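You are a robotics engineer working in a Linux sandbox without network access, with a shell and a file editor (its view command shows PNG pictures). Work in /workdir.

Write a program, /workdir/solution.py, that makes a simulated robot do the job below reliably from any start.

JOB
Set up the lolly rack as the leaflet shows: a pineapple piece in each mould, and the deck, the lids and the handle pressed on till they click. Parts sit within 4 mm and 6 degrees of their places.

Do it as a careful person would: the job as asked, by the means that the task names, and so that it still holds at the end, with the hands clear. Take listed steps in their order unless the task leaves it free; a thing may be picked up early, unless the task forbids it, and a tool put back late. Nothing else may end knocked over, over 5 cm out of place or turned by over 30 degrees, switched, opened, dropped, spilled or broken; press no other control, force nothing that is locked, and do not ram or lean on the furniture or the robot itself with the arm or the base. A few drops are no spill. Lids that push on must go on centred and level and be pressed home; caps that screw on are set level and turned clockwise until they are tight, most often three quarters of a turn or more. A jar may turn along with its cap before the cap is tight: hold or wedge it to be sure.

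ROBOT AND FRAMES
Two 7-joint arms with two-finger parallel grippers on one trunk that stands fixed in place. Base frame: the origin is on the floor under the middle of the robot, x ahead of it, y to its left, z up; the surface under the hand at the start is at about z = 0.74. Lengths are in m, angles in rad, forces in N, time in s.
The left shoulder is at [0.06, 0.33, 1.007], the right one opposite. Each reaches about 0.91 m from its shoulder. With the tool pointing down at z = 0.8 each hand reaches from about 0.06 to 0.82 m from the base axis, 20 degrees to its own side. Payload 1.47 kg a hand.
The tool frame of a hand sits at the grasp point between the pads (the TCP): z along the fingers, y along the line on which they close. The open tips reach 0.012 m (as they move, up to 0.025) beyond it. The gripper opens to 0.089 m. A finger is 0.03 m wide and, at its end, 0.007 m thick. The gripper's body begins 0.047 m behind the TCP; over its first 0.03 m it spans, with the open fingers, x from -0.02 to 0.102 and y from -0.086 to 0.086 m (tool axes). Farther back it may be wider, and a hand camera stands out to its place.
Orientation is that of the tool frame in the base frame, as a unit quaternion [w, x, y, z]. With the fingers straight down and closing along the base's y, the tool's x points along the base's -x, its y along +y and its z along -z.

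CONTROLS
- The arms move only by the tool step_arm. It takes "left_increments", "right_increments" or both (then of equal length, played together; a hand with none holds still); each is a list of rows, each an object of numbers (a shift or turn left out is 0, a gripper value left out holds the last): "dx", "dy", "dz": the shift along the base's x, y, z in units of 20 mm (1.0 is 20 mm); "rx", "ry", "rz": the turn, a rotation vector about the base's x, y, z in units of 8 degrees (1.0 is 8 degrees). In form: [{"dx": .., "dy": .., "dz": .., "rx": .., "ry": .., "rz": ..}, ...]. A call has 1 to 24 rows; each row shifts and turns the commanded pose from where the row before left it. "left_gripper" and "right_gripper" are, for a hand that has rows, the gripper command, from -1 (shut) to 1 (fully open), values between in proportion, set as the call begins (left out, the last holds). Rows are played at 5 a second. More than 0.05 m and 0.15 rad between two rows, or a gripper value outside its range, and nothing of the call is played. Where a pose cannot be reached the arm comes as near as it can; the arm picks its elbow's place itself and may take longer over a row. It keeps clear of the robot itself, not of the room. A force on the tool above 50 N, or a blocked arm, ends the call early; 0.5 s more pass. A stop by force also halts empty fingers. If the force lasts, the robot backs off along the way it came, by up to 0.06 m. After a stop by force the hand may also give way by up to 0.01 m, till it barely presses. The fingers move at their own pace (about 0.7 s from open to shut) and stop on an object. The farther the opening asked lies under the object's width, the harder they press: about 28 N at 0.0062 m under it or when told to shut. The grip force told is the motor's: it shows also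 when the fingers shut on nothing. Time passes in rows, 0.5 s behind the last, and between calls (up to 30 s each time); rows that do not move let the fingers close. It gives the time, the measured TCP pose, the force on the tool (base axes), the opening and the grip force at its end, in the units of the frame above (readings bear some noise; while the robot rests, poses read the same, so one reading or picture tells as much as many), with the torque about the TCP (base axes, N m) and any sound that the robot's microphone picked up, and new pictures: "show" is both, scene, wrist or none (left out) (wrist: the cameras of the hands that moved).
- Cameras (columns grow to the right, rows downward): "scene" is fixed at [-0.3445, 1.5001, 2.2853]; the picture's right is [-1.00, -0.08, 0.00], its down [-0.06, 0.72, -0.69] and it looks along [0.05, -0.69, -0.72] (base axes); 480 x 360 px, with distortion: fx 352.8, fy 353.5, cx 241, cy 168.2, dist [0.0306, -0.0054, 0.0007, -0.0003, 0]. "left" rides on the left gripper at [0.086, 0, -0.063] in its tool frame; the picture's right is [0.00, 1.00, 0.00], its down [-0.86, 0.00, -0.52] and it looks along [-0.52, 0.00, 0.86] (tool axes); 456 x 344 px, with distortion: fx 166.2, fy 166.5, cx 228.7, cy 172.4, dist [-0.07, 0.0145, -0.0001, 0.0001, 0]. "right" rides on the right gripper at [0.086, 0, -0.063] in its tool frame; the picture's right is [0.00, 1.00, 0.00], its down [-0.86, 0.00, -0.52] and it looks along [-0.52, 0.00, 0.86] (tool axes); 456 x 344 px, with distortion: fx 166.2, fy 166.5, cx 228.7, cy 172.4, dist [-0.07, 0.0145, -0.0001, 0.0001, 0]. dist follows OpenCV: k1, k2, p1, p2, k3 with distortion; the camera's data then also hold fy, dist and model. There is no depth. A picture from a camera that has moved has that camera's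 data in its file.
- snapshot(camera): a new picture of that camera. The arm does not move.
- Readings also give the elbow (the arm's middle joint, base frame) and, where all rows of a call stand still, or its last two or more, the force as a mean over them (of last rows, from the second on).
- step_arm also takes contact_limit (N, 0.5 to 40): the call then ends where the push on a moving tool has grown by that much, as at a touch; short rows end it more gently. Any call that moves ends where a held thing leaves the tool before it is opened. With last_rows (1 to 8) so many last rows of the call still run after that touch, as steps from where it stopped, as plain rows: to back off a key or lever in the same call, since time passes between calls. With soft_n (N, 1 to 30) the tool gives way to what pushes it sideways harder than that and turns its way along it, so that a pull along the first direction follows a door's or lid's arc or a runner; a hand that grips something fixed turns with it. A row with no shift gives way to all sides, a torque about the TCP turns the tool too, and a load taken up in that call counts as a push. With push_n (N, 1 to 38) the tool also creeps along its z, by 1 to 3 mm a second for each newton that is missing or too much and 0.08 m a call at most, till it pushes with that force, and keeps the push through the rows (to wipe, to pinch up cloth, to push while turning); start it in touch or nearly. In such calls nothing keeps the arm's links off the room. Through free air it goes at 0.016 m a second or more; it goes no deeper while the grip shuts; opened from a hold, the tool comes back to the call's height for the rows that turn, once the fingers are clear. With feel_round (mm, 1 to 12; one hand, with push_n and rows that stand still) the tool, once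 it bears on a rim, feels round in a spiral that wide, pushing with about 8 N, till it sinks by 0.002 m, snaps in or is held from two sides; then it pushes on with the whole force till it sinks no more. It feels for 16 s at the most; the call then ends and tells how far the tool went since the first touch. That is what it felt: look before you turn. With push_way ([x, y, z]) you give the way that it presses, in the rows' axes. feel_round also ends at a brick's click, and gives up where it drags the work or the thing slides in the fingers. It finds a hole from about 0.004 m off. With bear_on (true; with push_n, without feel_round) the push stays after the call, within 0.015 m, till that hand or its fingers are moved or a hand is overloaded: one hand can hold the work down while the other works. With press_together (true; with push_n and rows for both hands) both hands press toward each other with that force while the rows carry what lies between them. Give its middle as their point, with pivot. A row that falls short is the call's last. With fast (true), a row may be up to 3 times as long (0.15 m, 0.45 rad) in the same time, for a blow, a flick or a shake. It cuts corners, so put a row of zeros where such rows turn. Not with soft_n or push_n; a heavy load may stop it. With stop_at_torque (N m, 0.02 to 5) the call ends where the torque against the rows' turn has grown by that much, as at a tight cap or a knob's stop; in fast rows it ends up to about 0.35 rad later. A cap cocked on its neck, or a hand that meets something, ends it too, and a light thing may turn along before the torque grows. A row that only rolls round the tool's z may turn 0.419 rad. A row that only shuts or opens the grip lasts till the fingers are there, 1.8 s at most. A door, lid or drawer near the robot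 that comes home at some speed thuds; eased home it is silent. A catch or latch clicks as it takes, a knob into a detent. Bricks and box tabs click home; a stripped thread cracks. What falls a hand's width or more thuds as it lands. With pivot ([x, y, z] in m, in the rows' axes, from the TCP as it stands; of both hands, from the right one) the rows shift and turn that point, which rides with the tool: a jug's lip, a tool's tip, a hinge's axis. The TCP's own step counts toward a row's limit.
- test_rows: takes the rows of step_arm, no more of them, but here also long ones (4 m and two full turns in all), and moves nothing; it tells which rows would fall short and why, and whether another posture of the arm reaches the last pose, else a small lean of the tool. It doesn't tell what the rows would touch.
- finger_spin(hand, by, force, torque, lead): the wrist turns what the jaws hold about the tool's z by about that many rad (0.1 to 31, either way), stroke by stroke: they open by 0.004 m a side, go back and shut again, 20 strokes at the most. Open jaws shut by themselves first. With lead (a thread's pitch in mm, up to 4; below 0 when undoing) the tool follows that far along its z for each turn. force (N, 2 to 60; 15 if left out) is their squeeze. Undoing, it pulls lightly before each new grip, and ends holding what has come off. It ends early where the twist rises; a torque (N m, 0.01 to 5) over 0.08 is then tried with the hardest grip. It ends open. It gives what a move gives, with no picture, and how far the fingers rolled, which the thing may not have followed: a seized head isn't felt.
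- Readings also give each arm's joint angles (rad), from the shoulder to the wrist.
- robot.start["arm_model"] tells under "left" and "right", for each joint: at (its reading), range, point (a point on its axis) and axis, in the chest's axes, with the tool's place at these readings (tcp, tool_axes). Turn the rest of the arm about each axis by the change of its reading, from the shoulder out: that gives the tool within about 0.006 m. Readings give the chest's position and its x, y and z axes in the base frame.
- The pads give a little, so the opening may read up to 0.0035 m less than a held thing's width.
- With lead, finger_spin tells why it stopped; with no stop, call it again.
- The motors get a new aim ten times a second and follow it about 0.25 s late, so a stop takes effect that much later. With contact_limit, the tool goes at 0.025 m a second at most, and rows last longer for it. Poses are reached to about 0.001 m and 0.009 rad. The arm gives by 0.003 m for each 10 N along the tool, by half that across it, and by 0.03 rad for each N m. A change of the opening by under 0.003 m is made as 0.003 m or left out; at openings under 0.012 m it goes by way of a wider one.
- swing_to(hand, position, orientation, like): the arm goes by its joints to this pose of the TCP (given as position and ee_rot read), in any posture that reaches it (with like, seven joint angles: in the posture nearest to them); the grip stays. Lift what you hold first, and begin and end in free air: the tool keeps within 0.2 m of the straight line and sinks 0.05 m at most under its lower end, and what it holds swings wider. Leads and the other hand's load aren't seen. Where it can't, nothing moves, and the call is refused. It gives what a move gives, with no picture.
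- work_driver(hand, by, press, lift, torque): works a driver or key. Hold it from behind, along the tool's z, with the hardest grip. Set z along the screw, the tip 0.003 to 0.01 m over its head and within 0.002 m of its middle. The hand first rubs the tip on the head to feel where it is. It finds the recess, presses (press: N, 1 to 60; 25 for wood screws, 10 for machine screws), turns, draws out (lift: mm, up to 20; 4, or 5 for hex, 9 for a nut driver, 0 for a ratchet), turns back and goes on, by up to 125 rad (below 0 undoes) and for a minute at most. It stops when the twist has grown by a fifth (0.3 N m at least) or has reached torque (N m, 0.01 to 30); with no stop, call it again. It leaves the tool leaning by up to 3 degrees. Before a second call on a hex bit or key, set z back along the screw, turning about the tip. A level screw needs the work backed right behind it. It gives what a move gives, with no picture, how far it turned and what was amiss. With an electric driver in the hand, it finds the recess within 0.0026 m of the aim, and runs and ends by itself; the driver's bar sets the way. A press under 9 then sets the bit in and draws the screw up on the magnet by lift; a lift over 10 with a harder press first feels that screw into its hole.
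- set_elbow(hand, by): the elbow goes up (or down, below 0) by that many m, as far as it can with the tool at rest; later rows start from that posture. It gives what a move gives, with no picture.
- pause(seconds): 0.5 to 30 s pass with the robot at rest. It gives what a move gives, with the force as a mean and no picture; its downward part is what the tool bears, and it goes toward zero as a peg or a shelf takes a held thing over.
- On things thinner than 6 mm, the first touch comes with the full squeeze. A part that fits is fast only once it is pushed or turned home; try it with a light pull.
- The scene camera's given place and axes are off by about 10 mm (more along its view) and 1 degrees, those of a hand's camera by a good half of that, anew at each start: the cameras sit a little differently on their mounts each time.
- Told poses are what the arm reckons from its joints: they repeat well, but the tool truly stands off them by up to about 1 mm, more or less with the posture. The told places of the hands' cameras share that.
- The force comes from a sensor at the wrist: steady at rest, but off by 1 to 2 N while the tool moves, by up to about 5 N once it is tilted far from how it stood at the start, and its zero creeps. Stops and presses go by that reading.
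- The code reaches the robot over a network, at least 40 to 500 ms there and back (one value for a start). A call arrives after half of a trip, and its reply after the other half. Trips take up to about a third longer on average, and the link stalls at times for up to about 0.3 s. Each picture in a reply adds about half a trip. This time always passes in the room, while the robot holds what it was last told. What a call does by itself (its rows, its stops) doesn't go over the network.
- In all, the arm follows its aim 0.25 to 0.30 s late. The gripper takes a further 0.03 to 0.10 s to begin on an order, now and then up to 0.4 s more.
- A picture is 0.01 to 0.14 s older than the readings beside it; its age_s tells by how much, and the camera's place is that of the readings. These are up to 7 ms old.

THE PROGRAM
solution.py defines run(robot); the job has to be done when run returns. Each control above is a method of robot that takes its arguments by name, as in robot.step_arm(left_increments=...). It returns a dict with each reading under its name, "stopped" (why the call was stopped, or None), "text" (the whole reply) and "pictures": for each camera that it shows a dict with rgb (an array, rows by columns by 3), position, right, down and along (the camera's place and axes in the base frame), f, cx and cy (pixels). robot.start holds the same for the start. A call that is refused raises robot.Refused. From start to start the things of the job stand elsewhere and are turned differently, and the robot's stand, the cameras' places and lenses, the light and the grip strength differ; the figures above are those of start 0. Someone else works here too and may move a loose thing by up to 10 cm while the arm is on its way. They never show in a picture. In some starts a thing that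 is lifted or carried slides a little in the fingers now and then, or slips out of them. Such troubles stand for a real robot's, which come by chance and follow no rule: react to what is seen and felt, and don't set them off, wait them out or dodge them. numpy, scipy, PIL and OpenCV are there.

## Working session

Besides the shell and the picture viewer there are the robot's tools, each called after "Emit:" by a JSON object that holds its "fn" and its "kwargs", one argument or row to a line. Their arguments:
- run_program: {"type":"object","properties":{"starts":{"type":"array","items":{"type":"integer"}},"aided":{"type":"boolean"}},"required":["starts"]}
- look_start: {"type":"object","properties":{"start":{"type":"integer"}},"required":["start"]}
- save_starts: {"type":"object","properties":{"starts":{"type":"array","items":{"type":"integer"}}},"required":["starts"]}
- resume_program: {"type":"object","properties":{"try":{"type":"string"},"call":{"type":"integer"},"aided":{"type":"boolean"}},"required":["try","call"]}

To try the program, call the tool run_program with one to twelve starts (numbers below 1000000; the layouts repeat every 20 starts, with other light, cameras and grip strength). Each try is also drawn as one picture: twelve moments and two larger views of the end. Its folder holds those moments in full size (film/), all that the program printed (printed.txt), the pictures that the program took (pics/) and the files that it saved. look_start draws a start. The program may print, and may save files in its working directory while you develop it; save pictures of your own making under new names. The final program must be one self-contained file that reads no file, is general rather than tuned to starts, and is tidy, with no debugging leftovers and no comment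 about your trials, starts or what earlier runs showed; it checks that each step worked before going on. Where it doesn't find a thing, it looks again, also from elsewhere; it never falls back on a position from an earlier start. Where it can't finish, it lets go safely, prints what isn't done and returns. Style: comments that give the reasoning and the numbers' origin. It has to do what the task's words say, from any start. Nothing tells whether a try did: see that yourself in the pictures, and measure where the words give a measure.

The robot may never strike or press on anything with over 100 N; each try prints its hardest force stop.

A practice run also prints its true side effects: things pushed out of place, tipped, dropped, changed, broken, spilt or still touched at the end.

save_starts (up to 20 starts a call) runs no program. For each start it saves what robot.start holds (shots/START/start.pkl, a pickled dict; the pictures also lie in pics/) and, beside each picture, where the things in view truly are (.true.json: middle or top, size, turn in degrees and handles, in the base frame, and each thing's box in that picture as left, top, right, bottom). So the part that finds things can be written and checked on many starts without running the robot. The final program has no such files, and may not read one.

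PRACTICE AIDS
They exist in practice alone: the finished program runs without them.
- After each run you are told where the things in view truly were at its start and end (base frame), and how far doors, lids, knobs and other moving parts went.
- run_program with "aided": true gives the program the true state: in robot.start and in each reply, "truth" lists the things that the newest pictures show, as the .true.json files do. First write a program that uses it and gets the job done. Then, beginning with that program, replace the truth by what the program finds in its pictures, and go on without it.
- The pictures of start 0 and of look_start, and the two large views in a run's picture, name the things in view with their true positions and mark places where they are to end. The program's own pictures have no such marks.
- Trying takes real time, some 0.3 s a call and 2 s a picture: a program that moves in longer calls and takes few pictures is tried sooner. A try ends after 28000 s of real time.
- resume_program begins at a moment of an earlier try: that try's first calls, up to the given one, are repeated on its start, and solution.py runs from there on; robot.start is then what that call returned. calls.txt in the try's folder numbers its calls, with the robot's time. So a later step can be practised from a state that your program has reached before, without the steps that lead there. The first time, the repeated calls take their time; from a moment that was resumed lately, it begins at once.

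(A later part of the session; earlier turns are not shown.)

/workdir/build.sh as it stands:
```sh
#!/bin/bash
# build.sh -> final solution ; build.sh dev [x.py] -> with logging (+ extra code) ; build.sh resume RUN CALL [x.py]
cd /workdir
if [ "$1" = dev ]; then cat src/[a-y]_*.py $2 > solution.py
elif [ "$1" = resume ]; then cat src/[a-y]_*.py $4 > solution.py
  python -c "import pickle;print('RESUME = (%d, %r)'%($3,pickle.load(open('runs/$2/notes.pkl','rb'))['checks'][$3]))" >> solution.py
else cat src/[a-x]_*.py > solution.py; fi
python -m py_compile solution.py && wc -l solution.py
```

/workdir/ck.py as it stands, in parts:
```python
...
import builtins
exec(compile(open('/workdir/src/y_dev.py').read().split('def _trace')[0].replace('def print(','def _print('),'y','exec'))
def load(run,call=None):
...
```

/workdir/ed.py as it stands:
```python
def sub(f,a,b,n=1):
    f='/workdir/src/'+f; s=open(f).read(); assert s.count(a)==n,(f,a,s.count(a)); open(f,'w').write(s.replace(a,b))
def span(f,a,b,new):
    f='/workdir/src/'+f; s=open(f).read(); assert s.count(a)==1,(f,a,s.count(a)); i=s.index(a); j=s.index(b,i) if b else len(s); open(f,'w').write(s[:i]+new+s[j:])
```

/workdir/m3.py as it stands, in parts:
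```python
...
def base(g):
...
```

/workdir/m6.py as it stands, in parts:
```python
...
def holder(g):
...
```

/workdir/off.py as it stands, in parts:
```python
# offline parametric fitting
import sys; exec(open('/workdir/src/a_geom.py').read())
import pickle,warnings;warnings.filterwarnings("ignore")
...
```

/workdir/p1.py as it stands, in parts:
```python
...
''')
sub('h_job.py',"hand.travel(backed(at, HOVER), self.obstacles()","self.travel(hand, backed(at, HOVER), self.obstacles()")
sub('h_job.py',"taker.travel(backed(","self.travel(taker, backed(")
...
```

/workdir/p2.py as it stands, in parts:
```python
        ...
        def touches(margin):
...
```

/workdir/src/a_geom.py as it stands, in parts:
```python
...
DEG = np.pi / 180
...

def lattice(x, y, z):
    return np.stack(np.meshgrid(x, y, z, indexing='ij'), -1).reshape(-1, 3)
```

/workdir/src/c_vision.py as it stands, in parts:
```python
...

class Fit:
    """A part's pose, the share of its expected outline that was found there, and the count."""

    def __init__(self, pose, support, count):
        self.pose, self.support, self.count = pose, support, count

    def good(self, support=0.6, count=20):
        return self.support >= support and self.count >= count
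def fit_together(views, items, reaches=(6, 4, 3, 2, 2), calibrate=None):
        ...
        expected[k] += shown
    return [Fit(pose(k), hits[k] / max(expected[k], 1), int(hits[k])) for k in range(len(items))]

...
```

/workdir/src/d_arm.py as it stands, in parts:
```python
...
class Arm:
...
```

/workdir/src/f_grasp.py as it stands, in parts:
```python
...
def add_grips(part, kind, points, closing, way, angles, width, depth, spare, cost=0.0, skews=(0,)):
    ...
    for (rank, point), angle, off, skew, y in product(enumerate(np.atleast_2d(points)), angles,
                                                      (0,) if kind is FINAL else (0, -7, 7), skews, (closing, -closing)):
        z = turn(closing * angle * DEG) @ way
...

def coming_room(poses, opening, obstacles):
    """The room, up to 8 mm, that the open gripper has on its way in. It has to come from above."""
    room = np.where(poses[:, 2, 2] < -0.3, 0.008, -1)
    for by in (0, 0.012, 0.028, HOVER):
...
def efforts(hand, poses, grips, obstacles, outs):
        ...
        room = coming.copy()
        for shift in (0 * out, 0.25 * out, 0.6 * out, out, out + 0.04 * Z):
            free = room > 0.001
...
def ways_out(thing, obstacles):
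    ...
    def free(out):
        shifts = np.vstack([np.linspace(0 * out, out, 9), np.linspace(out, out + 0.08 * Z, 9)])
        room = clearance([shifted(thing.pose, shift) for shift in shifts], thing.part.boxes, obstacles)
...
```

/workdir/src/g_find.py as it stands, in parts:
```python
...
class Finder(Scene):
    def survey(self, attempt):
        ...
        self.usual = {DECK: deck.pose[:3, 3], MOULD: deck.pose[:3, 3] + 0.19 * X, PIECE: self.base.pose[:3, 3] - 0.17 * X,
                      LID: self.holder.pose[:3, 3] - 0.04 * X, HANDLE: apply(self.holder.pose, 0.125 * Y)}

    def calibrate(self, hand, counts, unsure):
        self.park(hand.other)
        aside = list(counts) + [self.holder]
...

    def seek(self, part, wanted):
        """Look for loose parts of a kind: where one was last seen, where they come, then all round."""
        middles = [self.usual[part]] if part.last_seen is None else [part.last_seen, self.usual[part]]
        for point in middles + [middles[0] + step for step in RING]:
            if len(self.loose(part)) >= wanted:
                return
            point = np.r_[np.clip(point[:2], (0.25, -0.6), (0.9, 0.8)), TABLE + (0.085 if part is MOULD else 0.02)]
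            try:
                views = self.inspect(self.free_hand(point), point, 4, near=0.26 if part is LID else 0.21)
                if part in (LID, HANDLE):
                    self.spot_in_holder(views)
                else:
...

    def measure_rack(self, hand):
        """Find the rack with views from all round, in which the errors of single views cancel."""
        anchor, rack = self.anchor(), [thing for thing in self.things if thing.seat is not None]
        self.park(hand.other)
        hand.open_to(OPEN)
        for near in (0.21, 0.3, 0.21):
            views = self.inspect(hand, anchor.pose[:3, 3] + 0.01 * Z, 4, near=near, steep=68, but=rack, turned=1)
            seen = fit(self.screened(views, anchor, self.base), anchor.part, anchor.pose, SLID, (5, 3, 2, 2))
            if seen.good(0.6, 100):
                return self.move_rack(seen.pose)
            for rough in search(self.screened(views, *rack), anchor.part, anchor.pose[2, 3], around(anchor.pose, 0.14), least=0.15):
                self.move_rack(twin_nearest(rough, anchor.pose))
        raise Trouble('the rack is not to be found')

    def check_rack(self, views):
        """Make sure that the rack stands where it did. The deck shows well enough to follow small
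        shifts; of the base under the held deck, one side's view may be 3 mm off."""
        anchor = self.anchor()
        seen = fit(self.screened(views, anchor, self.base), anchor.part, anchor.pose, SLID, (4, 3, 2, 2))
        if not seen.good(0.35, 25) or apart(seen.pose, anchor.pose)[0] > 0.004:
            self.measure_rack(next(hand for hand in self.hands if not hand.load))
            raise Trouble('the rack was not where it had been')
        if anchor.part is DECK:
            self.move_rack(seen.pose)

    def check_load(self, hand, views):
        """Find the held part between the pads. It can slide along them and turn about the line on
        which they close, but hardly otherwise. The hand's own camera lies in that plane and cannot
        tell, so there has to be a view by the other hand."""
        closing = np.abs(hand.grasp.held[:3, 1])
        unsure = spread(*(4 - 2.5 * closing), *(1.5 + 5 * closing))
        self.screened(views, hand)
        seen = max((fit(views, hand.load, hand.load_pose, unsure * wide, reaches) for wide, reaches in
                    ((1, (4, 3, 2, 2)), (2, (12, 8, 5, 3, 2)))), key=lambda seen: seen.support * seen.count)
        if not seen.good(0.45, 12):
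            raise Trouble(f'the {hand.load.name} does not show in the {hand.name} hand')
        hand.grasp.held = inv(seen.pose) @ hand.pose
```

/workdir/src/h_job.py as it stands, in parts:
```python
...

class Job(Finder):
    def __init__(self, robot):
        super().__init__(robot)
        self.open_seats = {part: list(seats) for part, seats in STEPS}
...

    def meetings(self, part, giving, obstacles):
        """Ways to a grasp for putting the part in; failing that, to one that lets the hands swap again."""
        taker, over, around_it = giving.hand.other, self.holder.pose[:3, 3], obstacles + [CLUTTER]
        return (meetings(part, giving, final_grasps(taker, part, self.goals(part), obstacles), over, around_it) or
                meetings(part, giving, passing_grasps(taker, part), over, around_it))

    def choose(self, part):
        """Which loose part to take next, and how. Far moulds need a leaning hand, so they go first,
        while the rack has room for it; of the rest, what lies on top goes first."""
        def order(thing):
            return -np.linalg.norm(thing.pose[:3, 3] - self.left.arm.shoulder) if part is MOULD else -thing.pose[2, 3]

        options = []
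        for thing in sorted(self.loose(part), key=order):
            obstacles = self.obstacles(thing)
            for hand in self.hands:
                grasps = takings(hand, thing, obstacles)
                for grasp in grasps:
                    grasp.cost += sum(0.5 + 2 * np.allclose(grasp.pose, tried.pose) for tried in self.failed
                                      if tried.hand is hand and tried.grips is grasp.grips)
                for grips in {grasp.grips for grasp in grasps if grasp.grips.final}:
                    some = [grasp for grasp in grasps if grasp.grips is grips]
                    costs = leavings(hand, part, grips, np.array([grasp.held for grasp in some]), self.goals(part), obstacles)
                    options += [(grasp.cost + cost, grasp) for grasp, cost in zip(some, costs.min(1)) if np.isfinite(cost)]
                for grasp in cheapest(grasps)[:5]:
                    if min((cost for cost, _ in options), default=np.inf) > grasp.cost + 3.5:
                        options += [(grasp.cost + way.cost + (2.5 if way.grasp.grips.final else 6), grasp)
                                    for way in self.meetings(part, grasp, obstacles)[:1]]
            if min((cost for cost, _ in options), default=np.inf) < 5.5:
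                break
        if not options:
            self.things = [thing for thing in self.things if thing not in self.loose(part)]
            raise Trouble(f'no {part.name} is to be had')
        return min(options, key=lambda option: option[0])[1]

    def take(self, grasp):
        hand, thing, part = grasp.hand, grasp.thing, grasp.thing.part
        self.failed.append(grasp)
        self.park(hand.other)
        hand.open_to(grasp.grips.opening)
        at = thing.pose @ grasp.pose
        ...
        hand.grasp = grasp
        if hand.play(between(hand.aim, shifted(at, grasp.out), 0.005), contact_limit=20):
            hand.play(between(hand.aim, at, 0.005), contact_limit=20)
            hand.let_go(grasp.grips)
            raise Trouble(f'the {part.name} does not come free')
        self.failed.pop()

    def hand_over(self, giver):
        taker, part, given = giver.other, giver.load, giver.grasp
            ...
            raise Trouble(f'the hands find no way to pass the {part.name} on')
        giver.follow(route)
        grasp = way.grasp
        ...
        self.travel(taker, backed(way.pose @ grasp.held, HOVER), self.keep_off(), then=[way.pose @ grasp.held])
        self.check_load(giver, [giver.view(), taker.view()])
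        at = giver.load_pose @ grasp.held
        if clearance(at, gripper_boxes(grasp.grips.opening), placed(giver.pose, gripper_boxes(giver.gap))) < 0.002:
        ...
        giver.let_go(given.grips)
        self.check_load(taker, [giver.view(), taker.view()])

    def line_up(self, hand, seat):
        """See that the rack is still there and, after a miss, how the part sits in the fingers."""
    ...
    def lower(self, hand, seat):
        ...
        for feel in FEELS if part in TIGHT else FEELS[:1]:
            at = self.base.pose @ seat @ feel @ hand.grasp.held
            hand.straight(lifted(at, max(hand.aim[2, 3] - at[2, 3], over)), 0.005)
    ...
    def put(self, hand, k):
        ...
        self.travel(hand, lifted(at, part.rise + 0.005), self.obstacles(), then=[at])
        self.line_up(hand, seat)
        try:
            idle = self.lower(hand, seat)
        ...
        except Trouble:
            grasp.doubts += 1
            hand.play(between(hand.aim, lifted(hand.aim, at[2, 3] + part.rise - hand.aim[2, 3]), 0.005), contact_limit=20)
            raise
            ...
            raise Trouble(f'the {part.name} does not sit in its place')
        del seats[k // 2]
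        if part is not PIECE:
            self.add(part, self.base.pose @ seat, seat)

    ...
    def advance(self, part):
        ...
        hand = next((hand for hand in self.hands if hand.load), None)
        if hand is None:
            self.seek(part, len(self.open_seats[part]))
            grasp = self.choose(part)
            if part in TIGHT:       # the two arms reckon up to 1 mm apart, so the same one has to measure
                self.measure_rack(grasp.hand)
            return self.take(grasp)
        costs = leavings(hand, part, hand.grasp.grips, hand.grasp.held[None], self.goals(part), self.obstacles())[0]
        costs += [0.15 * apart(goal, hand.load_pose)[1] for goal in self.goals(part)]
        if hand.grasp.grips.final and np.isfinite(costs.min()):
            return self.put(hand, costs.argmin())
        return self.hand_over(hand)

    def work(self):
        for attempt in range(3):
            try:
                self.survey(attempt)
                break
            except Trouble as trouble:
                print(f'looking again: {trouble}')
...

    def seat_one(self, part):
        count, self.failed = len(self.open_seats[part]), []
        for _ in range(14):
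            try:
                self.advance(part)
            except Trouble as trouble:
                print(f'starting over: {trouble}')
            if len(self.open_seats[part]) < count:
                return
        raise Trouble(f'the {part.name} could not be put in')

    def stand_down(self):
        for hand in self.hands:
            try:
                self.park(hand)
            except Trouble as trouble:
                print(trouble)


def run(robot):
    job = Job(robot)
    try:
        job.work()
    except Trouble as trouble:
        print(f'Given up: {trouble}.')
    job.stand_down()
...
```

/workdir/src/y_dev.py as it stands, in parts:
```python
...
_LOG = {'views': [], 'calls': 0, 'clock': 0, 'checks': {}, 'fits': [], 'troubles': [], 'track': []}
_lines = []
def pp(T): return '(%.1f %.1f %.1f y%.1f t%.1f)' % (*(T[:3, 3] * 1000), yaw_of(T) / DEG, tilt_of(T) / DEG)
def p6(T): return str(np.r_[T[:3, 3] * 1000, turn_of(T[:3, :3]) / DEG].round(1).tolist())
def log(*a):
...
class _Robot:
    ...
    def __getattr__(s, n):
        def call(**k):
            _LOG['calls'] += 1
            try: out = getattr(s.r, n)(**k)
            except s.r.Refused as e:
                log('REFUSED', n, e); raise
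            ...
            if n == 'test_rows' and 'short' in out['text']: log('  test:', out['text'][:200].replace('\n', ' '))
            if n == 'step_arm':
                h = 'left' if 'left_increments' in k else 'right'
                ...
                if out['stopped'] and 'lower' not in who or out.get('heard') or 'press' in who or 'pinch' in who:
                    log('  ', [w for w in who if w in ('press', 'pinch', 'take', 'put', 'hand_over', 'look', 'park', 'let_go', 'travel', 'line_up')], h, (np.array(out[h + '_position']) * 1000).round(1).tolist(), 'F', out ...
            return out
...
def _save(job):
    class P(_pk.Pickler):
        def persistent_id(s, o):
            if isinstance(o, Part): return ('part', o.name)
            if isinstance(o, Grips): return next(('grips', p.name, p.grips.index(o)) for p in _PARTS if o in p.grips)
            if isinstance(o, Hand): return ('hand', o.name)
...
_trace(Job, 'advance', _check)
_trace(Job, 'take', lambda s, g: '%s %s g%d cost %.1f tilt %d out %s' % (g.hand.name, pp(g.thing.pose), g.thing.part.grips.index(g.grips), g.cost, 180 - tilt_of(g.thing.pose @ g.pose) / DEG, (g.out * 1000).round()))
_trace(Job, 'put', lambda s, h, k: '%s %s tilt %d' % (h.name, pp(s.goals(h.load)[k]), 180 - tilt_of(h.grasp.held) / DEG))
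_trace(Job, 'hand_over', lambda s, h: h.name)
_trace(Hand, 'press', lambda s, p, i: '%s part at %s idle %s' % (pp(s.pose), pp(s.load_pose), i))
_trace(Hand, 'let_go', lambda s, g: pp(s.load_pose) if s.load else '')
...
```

```bash
cd /workdir && cat > p4.py <<'E'
from ed import *
sub('a_geom.py','''def lattice(x, y, z):''','''def lowest(poses, boxes):
    """For each pose of a body made of boxes, the height of its lowest corner."""
    return np.min([(poses @ pose)[:, 2, 3] - np.abs((poses @ pose)[:, 2, :3]) @ half for pose, half in boxes], 0)


def lattice(x, y, z):''')
span('c_vision.py','class Fit:','    def good(','''class Fit:
    """A part's pose, how many points of its outline should show there, and how many were found."""

    def __init__(self, pose, expected, count):
        self.pose, self.expected, self.count, self.support = pose, expected, count, count / max(expected, 1)

''')
sub('c_vision.py','Fit(pose(k), hits[k] / max(expected[k], 1), int(hits[k]))','Fit(pose(k), expected[k], hits[k])')
# ---- finder
sub('g_find.py','''HANDLE: apply(self.holder.pose, 0.125 * Y)}
''','''HANDLE: apply(self.holder.pose, 0.125 * Y)}
        for part, point in self.usual.items():
            part.last_seen = point
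''')
span('g_find.py','    def seek(self, part, wanted):','            point = np.r_[np.clip','''    def seek(self, part, wanted):
        """Look for loose parts of a kind where one was last seen; if none at all is known, also where
        they come, and then all round till one turns up."""
        points, part.last_seen = [] if part.last_seen is None else [part.last_seen], None
        if not self.loose(part):
            points += [self.usual[part]] * all(np.linalg.norm(point - self.usual[part]) > 0.05 for point in points)
            points += [points[0] + step for step in RING]
        for k, point in enumerate(points):
            if len(self.loose(part)) >= (wanted if k < 3 else 1):
                return
''')
span('g_find.py','    def measure_rack(self, hand):','    def check_load(','''    def measure_rack(self, hand):
        """Find the rack with views from all round, in which the errors of single views cancel."""
        anchor, rack = self.anchor(), [thing for thing in self.things if thing.seat is not None]
        if not hand.other.load:
            self.park(hand.other)
        hand.open_to(OPEN)
        for near in (0.21, 0.3, 0.21):
            views = self.inspect(hand, anchor.pose[:3, 3] + 0.01 * Z, 4, near=near, steep=68, but=rack, turned=1)
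            seen = fit(self.screened(views, anchor, self.base), anchor.part, anchor.pose, SLID, (5, 3, 2, 2))
            if seen.good(0.55, 80):
                return self.move_rack(seen.pose)
            for rough in search(self.screened(views, *rack), anchor.part, anchor.pose[2, 3], around(anchor.pose, 0.14), least=0.15):
                self.move_rack(twin_nearest(rough, anchor.pose))
        raise Trouble('the rack is not to be found')

    def check_rack(self, views, helper):
        """Make sure that the rack stands where it did, if the views show enough of it. One side's
        view may be 3 mm off, and so may the other arm's reckoning: less than that is no news."""
        anchor, before = self.anchor(), self.anchor().pose
        seen = fit(self.screened(views, anchor, self.base), anchor.part, before, SLID, (4, 3, 2, 2))
        if seen.expected < 30 or seen.support > 0.35 and apart(seen.pose, before)[0] < 0.004:
            return seen
        self.measure_rack(helper)
        if (np.array(apart(anchor.pose, before)) > (0.003, 1.5 * DEG)).any():
            raise Trouble('the rack was not where it had been')
        self.move_rack(before)
        self.park(helper)
        return Fit(before, 0, 0)

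''')
span('g_find.py','    def check_load(',None,'''    def check_load(self, hand, views):
        """Find the held part between the pads. It can slide along them and turn about the line on
        which they close, but hardly otherwise. The hand's own camera lies in that plane and cannot
        tell, so there has to be a view by the other hand."""
        closing = np.abs(hand.grasp.held[:3, 1])
        unsure = spread(*(4 - 2.5 * closing), *(1.5 + 5 * closing))
        self.screened(views, hand)
        guesses = [hand.pose @ frame(axes=turn(Y * swing * DEG)) @ inv(hand.grasp.held) for swing in (0, -15, 15)]
        fits = [fit(views, hand.load, guesses[0], unsure, (4, 3, 2, 2))]
        fits += [fit(views, hand.load, guess, 2 * unsure, (12, 8, 5, 3, 2)) for guess in guesses]
        seen = max(fits, key=lambda seen: seen.support * seen.count)
        if not seen.good(0.45, 12):
            raise Trouble(f'the {hand.load.name} does not show in the {hand.name} hand')
        return seen.pose
''')
# ---- job
span('h_job.py','    def meetings(self, part, giving, obstacles):','    def take(self, grasp):','''    def meetings(self, part, giving, obstacles):
        """Ways to pass a part to the other hand so that this one can put it in."""
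        takers = [] if giving.grips.kind is WEAK else final_grasps(giving.hand.other, part, self.goals(part), obstacles)
        return meetings(part, giving, takers, self.holder.pose[:3, 3], obstacles + [CLUTTER]) if takers else []

    def takings(self, hand, thing, obstacles, choice):
        """The ways to take a thing; what is like an attempt that failed comes later."""
        grasps = takings(hand, thing, obstacles, choice)
        for grasp, tried in product(grasps, self.failed):
            if tried.hand is hand and tried.grips.part is thing.part:
                way, angle = apart(grasp.pose, tried.pose)
                grasp.cost += 0.5 * (tried.grips is grasp.grips) + 2 * (way < 0.008 and angle < 12 * DEG)
        return cheapest(grasps)

    def plans(self, thing):
        """(Cost, grasp) for the ways to get a thing to a seat: at once, through the other hand, or
        after it has been laid down in the open."""
        part, obstacles, plans = thing.part, self.obstacles(thing), []
        grasps = cheapest(grasp for hand in self.hands for grasp in self.takings(hand, thing, obstacles, part.grips))
        for hand, grips in product(self.hands, part.grips):
            some = [grasp for grasp in grasps if grasp.hand is hand and grasp.grips is grips]
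            if some and grips.kind is FINAL:
                costs = leavings(hand, part, grips, np.array([grasp.held for grasp in some]), self.goals(part), obstacles)
                plans += [(grasp.cost + cost, grasp) for grasp, cost in zip(some, costs.min(1)) if np.isfinite(cost)]
        for hand in self.hands:
            for grasp in [grasp for grasp in grasps if grasp.hand is hand][:5]:
                if least(plans) > grasp.cost + PASSING + 1:
                    plans += [(grasp.cost + way.cost + PASSING, grasp) for way in self.meetings(part, grasp, obstacles)[:1]]
        return plans + [(grasp.cost + LAYING, grasp) for grasp in grasps[:1]]

    def last_resorts(self, thing):
        """Plans for a thing that is hard to get at: a makeshift grip, or moving the handle away."""
        obstacles, hand = self.obstacles(thing), min(self.hands, key=lambda hand: np.linalg.norm(hand.arm.shoulder - thing.pose[:3, 3]))
        plans = [(grasp.cost + LAYING, grasp) for grasp in self.takings(hand, thing, obstacles, makeshift_grips(hand, thing, obstacles))]
        for handle in self.loose(HANDLE) if thing.part is LID else ():
            freed = self.takings(hand, thing, self.obstacles(thing, handle), thing.part.grips)
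            if freed and clearance(thing.pose, thing.part.boxes, handle.boxes, 0.1) < 0.1:
                plans += [(freed[0].cost + grasp.cost + LAYING + 2, grasp)
                          for grasp in self.takings(hand, handle, self.obstacles(handle), HANDLE.grips)]
        return plans

    def choose(self, part):
        """Which loose part to take next, and how. Far moulds need a leaning hand, so they go first,
        while the rack has room for it; of the rest, what lies on top goes first."""
        def order(thing):
            return -np.linalg.norm(thing.pose[:3, 3] - self.left.arm.shoulder) if part is MOULD else -thing.pose[2, 3]

        plans = []
        for planner, good_enough in ((self.plans, PASSING + 3), (self.last_resorts, LAYING + 2.5)):
            for thing in sorted(self.loose(part), key=order):
                if least(plans) > good_enough:
                    plans += planner(thing)
        if not plans:
            self.things = [thing for thing in self.things if thing not in self.loose(part)]
            raise Trouble(f'no {part.name} is to be had')
        return min(plans, key=lambda plan: plan[0])[1]

''')
sub('h_job.py','''

class Job(Finder):''','''# What it costs, beside the grasps, to pass a part to the other hand and to lay it down and start anew.
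PASSING, LAYING = 2.5, 7


def least(plans):
    return min((cost for cost, _ in plans), default=np.inf)


class Job(Finder):''')
span('h_job.py','    def hand_over(self, giver):','        giver.follow(route)','''    def lay_down(self, hand, depth):
        """Lower the held part till it touches, and let go."""
        grips = hand.grasp.grips
        hand.play(between(hand.aim, lifted(hand.aim, -depth), 0.004) + [lifted(hand.aim, -depth)] * 2, contact_limit=4)
        hand.load.last_seen = hand.load_pose[:3, 3]
        hand.let_go(grips)

    def set_aside(self, hand):
        """Lay the held part down on the open table in front of the work, to take it anew from there.
        It is laid as it lay; a lid or the handle that stood is leant over as far as the hand allows."""
        grasp, part, plate = hand.grasp, hand.load, self.usual[PIECE]
        leans = (-60, -45, 45, 60) if part in (LID, HANDLE) else (0,)
        lies = [turn(X * lean * DEG) for lean in leans] if grasp.grips.kind is FINAL else [grasp.thing.pose[:3, :3]]
        places = lattice(plate[0] - (0, 0.04), np.arange(self.holder.pose[1, 3], self.usual[DECK][1], 0.04), [0])
        if self.open_seats[PIECE] and part is not PIECE:
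            places = [self.usual[DECK] + offset for offset in lattice((0, -0.04), (0, -0.05, 0.05), [0])]
        poses = np.array([frame(place, turn(Z * yaw * DEG) @ lie) @ grasp.held
                          for place, yaw, lie in product(places, range(0, 360, 30), lies)])
        load = placed(inv(grasp.held), part.boxes)
        # The part is aimed 8 mm too low, so that it surely touches; the fingers stay 8 mm up, over any tray.
        poses[:, 2, 3] += TABLE - np.minimum(lowest(poses, load) + 0.008, lowest(poses, gripper_boxes(grasp.grips.opening)) - 0.008)
        room = clearance(poses, load, self.obstacles(), 0.08)
        costs = efforts(hand, poses, grasp.grips, self.obstacles(), [0.04 * Z])[0] + np.where(room > 0.025, 3 * (1 - room / 0.08) ** 2, np.inf)
        costs += 2 * np.abs(poses[:, 1, 3] - plate[1]) + 20 * poses[:, 2, 3] + [0.3 * apart(T, hand.pose)[1] for T in poses]
        self.park(hand.other)
        for k in np.argsort(costs)[:8]:
            route = np.isfinite(costs[k]) and hand.route(lifted(poses[k], 0.045), self.obstacles(), then=[poses[k]])
            if route:
                hand.follow(route)
                return self.lay_down(hand, 0.045)
        self.park(hand)
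        raise Trouble(f'the {hand.name} hand finds nowhere to lay the {part.name}')

    def hand_over(self, giver):
        taker, part, given = giver.other, giver.load, giver.grasp
        self.park(taker)
        for way in self.meetings(part, given, self.obstacles())[:6]:
            route = giver.route(way.pose @ given.held, self.obstacles())
            if route:
                break
        else:
            return self.set_aside(giver)
''')
sub('h_job.py','''        self.check_load(giver, [giver.view(), taker.view()])
''','''        given.held = inv(self.check_load(giver, [giver.view(), taker.view()])) @ giver.pose
''')
sub('h_job.py','''        self.check_load(taker, [giver.view(), taker.view()])
''','''        grasp.held = inv(self.check_load(taker, [giver.view(), taker.view()])) @ taker.pose
''')
span('h_job.py','    def line_up(self, hand, seat):','            at = self.base.pose @ seat @ feel','''    def line_up(self, hand):
        """See that the rack is still there and, after a miss, how the part sits in the fingers. The
        deck and the handle hide the rack from their own hand's camera, so the other one looks."""
        grasp, tight = hand.grasp, hand.load in TIGHT
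        if grasp.doubts or tight:
            hand.other.open_to(OPEN)
            views = self.inspect(hand.other, hand.load_pose[:3, 3] - 0.02 * Z, 1 + bool(grasp.doubts), near=0.24, steep=35,
                                 but=[hand] + [thing for thing in self.things if thing.seat is not None])
        else:
            views = [hand.view()]
        if grasp.doubts:
            slid = inv(hand.load_pose) @ self.check_load(hand, views)
            slid = np.r_[slid[:3, 3], turn_of(slid[:3, :3])]
            # For a tight fit the grasp as it was made is surer than the other arm's camera, up to a point.
            slid[tight & (np.abs(slid) < spread(1.5, 1.5, 1.5, 1, 1, 1))] = 0
            grasp.held = inv(small_move(slid)) @ grasp.held
        seen = self.check_rack(views, hand.other)
        if seen.count >= 25 and not tight:
            self.move_rack(seen.pose)

    def lower(self, hand, seat):
        """Lower the held part till it touches. Parts come to rest up to 4 mm over their seats, and
        heights are known to 1 mm; a touch that comes sooner is on an edge."""
        part = hand.load
        over, deep = TIGHT.get(part, 0.006) + 0.004, 0 if part is PIECE else 0.006
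        for feel in FEELS if part in TIGHT and hand.grasp.doubts else FEELS[:1]:
''')
sub('h_job.py','''        self.line_up(hand, seat)
''','''        self.line_up(hand)
''')
sub('h_job.py','''            grasp.doubts += 1
''','')
sub('h_job.py','''        del seats[k // 2]
''','''        del seats[k // 2]
        part.last_seen = None
''')
span('h_job.py','''        if hand is None:
            self.seek''','    def work(self):','''        if hand is None:
            if HANDLE.last_seen is not None:        # it is large, so it has to be known wherever it is
                self.seek(HANDLE, 1)
            self.seek(part, len(self.open_seats[part]))
            grasp = self.choose(part)
            # The two arms reckon up to 2 mm apart, so for a tight fit the same one has to measure.
            if part in TIGHT:
                self.measure_rack(grasp.hand if grasp.grips.kind is FINAL else grasp.hand.other)
            return self.take(grasp)
        if hand.load is not part or hand.grasp.doubts > 2 + (part in TIGHT):
            return self.set_aside(hand)
        costs = leavings(hand, part, hand.grasp.grips, hand.grasp.held[None], self.goals(part), self.obstacles())[0]
        costs += [0.15 * apart(goal, hand.load_pose)[1] for goal in self.goals(part)]
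        if hand.grasp.grips.kind is FINAL and np.isfinite(costs.min()):
            return self.put(hand, costs.argmin())
        return self.hand_over(hand)

''')
span('h_job.py','    def seat_one(self, part):','def run(robot)','''    def seat_one(self, part):
        count, self.failed = len(self.open_seats[part]), []
        for _ in range(24):
            try:
                self.advance(part)
            except Trouble as trouble:
                print(f'starting over: {trouble}')
                for hand in self.hands:
                    if hand.load:
                        hand.grasp.doubts += 1
            if len(self.open_seats[part]) < count:
                return
        raise Trouble(f'the {part.name} could not be put in')

    def stand_down(self):
        """Empty both hands and take them clear."""
        for hand, move in product(self.hands, (self.set_aside, self.park)):
            try:
                if hand.load or move == self.park:
                    move(hand)
            except Trouble as trouble:
                print(trouble)


''')
sub('y_dev.py',"g%d cost %.1f tilt %d out %s' % (g.hand.name, pp(g.thing.pose), g.thing.part.grips.index(g.grips),","%s g%d w%d cost %.1f tilt %d out %s' % (g.hand.name, pp(g.thing.pose), g.grips.kind, (g.thing.part.grips + [g.grips]).index(g.grips), g.grips.width * 1000,")
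sub('y_dev.py',"if isinstance(o, Grips): return next(('grips', p.name, p.grips.index(o)) for p in _PARTS if o in p.grips)","if isinstance(o, Grips) and o in o.part.grips: return ('grips', o.part.name, o.part.grips.index(o))")
sub('y_dev.py',"_trace(Job, 'hand_over', lambda s, h: h.name)","_trace(Job, 'hand_over', lambda s, h: h.name)\n_trace(Job, 'set_aside', lambda s, h: h.name + ' ' + h.load.name)")
sub('y_dev.py',"            if n == 'step_arm':","            if n == 'swing_to': log('  swing', k['hand'], np.round(k['like'], 1).tolist(), np.round(out[k['hand'] + '_joint angles'], 1).tolist(), out['stopped'] or '')\n            if n == 'step_arm':")
sub('y_dev.py',"'travel', 'line_up')","'travel', 'line_up', 'lay_down')")
E
python p4.py && sed -i 's/kind is not FINAL/kind != FINAL/; s/kind is FINAL/kind == FINAL/g; s/kind is WEAK/kind == WEAK/g' src/f_grasp.py src/h_job.py && ./build.sh dev && cat > t18.py <<'E'
from ck import *
def fake(job):
    for h in job.hands:
        h.joints=h.arm.solve([h.pose])[0][0]; h.gap=OPEN
        def follow(poses,h=h,**k): h.pose=h.aim=poses[-1]; h.joints=h.arm.solve([h.pose])[0][0]
        h.follow=follow; h.unwind=lambda:None
    job.lay_down=lambda h,d:print('     lay',pp(lifted(h.load_pose,-d)),'tool',pp(h.pose))
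for run,call in (('017_start1',858),('017_start7',730),('017_start3',560),('017_start5',560)):
    C=pickle.load(open(f'runs/{run}/notes.pkl','rb'))['checks']
    for c in sorted(C,reverse=True):
        if c<=call:
            job=load(run,c)
            if not any(h.load for h in job.hands) and job.loose(LID): break
    fake(job)
    while job.loose(LID):
        t=time.time();g=job.choose(LID);h=g.hand;at=g.thing.pose@g.pose;h.gap=g.grips.opening
        r=h.route(backed(at,HOVER),job.obstacles())
        print(run,c,h.name,g.thing.part.name,pp(g.thing.pose),g.grips.kind,'w%d cost %.1f'%(g.grips.width*1000,g.cost),'route',r and len(r),'%.0fs'%(time.time()-t))
        job.things.remove(g.thing);h.grasp=g;h.gap=g.grips.width;h.follow([shifted(at,g.out)])
        try: job.set_aside(h)
        except Trouble as e: print('    ',e)
        h.grasp=None;h.follow([lifted(h.pose,.1)])
E
python t18.py
```

```text
1972 solution.py
017_start1 830 right lid (441.9 -169.1 758.5 y-176.3 t72.3) firm w58 cost 0.0 route 14 3s
     lay (451.4 95.2 759.1 y-176.3 t72.3) tool (451.0 97.4 816.2 y93.4 t162.3)
017_start1 830 right lid (610.9 -220.6 772.0 y-117.4 t63.8) weak w51 cost 1.8 route 14 7s
     lay (451.4 95.2 759.9 y-117.4 t63.8) tool (453.9 98.2 821.7 y-2.3 t169.9)
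017_start1 830 right handle (745.0 -146.4 744.9 y-90.6 t0.3) final w15 cost 1.1 route 15 6s
     lay (451.4 215.2 736.3 y-60.0 t60.0) tool (373.7 161.1 835.7 y146.6 t115.7)
017_start1 830 right lid (791.9 -173.2 764.4 y54.3 t122.8) firm w9 cost 1.3 route 34 1s
     lay (451.4 215.2 759.7 y54.3 t122.8) tool (432.4 185.1 826.2 y8.1 t125.3)
017_start7 688 right lid (524.2 -161.8 762.5 y27.8 t112.2) firm w9 cost 2.4 route 14 1s
     lay (341.0 195.0 750.2 y27.8 t112.2) tool (334.7 179.3 825.6 y22.0 t152.7)
017_start7 688 right lid (605.0 -192.5 763.1 y-45.2 t93.4) weak w61 cost 2.1 route 24 8s
     lay (341.0 235.0 757.0 y-45.2 t93.4) tool (327.1 217.7 820.4 y-29.2 t167.8)
017_start3 556 right lid (669.7 -293.5 761.4 y-82.0 t117.6) firm w58 cost 1.8 route 21 2s
     lay (336.0 30.1 757.4 y-82.0 t117.6) tool (338.9 30.6 813.8 y7.9 t172.4)
017_start3 556 right lid (377.0 -394.7 757.1 y-106.8 t112.0) firm w58 cost 0.1 route 14 1s
     lay (336.0 30.1 755.9 y-106.8 t112.0) tool (334.3 30.8 812.6 y-16.7 t177.9)
017_start5 553 right lid (441.6 -45.0 758.1 y73.7 t98.1) firm w58 cost 0.0 route 17 3s
     lay (378.5 231.7 758.1 y73.7 t98.1) tool (377.5 231.9 814.9 y-16.5 t168.1)
017_start5 553 right lid (719.0 -111.8 761.2 y98.7 t117.8) weak w57 cost 2.6 route 22 9s
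     the right hand finds no free way
```

```bash
cd /workdir && cat > p5.py <<'E'
from ed import *
sub('f_grasp.py','(0 * out, 0.25 * out, 0.6 * out, out, out + 0.04 * Z)','(0 * out, 0.25 * out, 0.6 * out, out, out + CLEAR / 2, out + CLEAR)')
sub('f_grasp.py','np.linspace(out, out + 0.08 * Z, 9)','np.linspace(out, out + CLEAR, 9)')
sub('f_grasp.py','''

def coming_room(''','''CLEAR = 0.08 * Z        # after a slanting way out, this brings a part above whatever it lay under


def coming_room(''')
sub('h_job.py','''        if hand.play(between(hand.aim, shifted(at, grasp.out), 0.005), contact_limit=20):
            hand.play(between(hand.aim, at, 0.005), contact_limit=20)
            hand.let_go(grasp.grips)
            raise Trouble(f'the {part.name} does not come free')
''','''        if hand.play(between(hand.aim, shifted(at, grasp.out), 0.005), contact_limit=20):
            hand.play(between(hand.aim, at, 0.005), contact_limit=20)
            hand.let_go(grasp.grips)
            raise Trouble(f'the {part.name} does not come free')
        if grasp.out[:2].any():
            hand.straight(shifted(at, grasp.out + CLEAR), 0.005, contact_limit=10)
''')
E
python p5.py && sed -i 's/h.follow(\[shifted(at,g.out)\])/h.follow([shifted(at,g.out+CLEAR*g.out[:2].any())])/; s/for run,call in ((.*/for run,call in (("017_start3",560),("017_start5",560)):/' t18.py && python t18.py && ./build.sh dev
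```

```text
017_start3 556 right lid (669.7 -293.5 761.4 y-82.0 t117.6) firm w58 cost 1.8 route 21 2s
     lay (336.0 30.1 757.4 y-82.0 t117.6) tool (338.9 30.6 813.8 y7.9 t172.4)
017_start3 556 right lid (377.0 -394.7 757.1 y-106.8 t112.0) firm w58 cost 0.1 route 14 1s
     lay (336.0 30.1 755.9 y-106.8 t112.0) tool (334.3 30.8 812.6 y-16.7 t177.9)
017_start5 553 right lid (441.6 -45.0 758.1 y73.7 t98.1) firm w58 cost 0.0 route 17 3s
     lay (378.5 231.7 758.1 y73.7 t98.1) tool (377.5 231.9 814.9 y-16.5 t168.1)
017_start5 553 right lid (719.0 -111.8 761.2 y98.7 t117.8) weak w57 cost 2.6 route 22 9s
     lay (378.5 231.7 752.8 y98.7 t117.8) tool (388.9 231.8 824.7 y-2.3 t174.5)
1975 solution.py
```

```bash
cd /workdir && python - <<'E'
from ed import *
sub('y_dev.py',"            _LOG['calls'] += 1\n","            _LOG['calls'] += 1\n            if _LOG['clock'] > LIMIT: raise TimeoutError('dev limit')\n")
sub('y_dev.py',"_lines = []\n","_lines = []\nLIMIT = 2300\n")
E
./build.sh dev
```

```text
1977 solution.py
```

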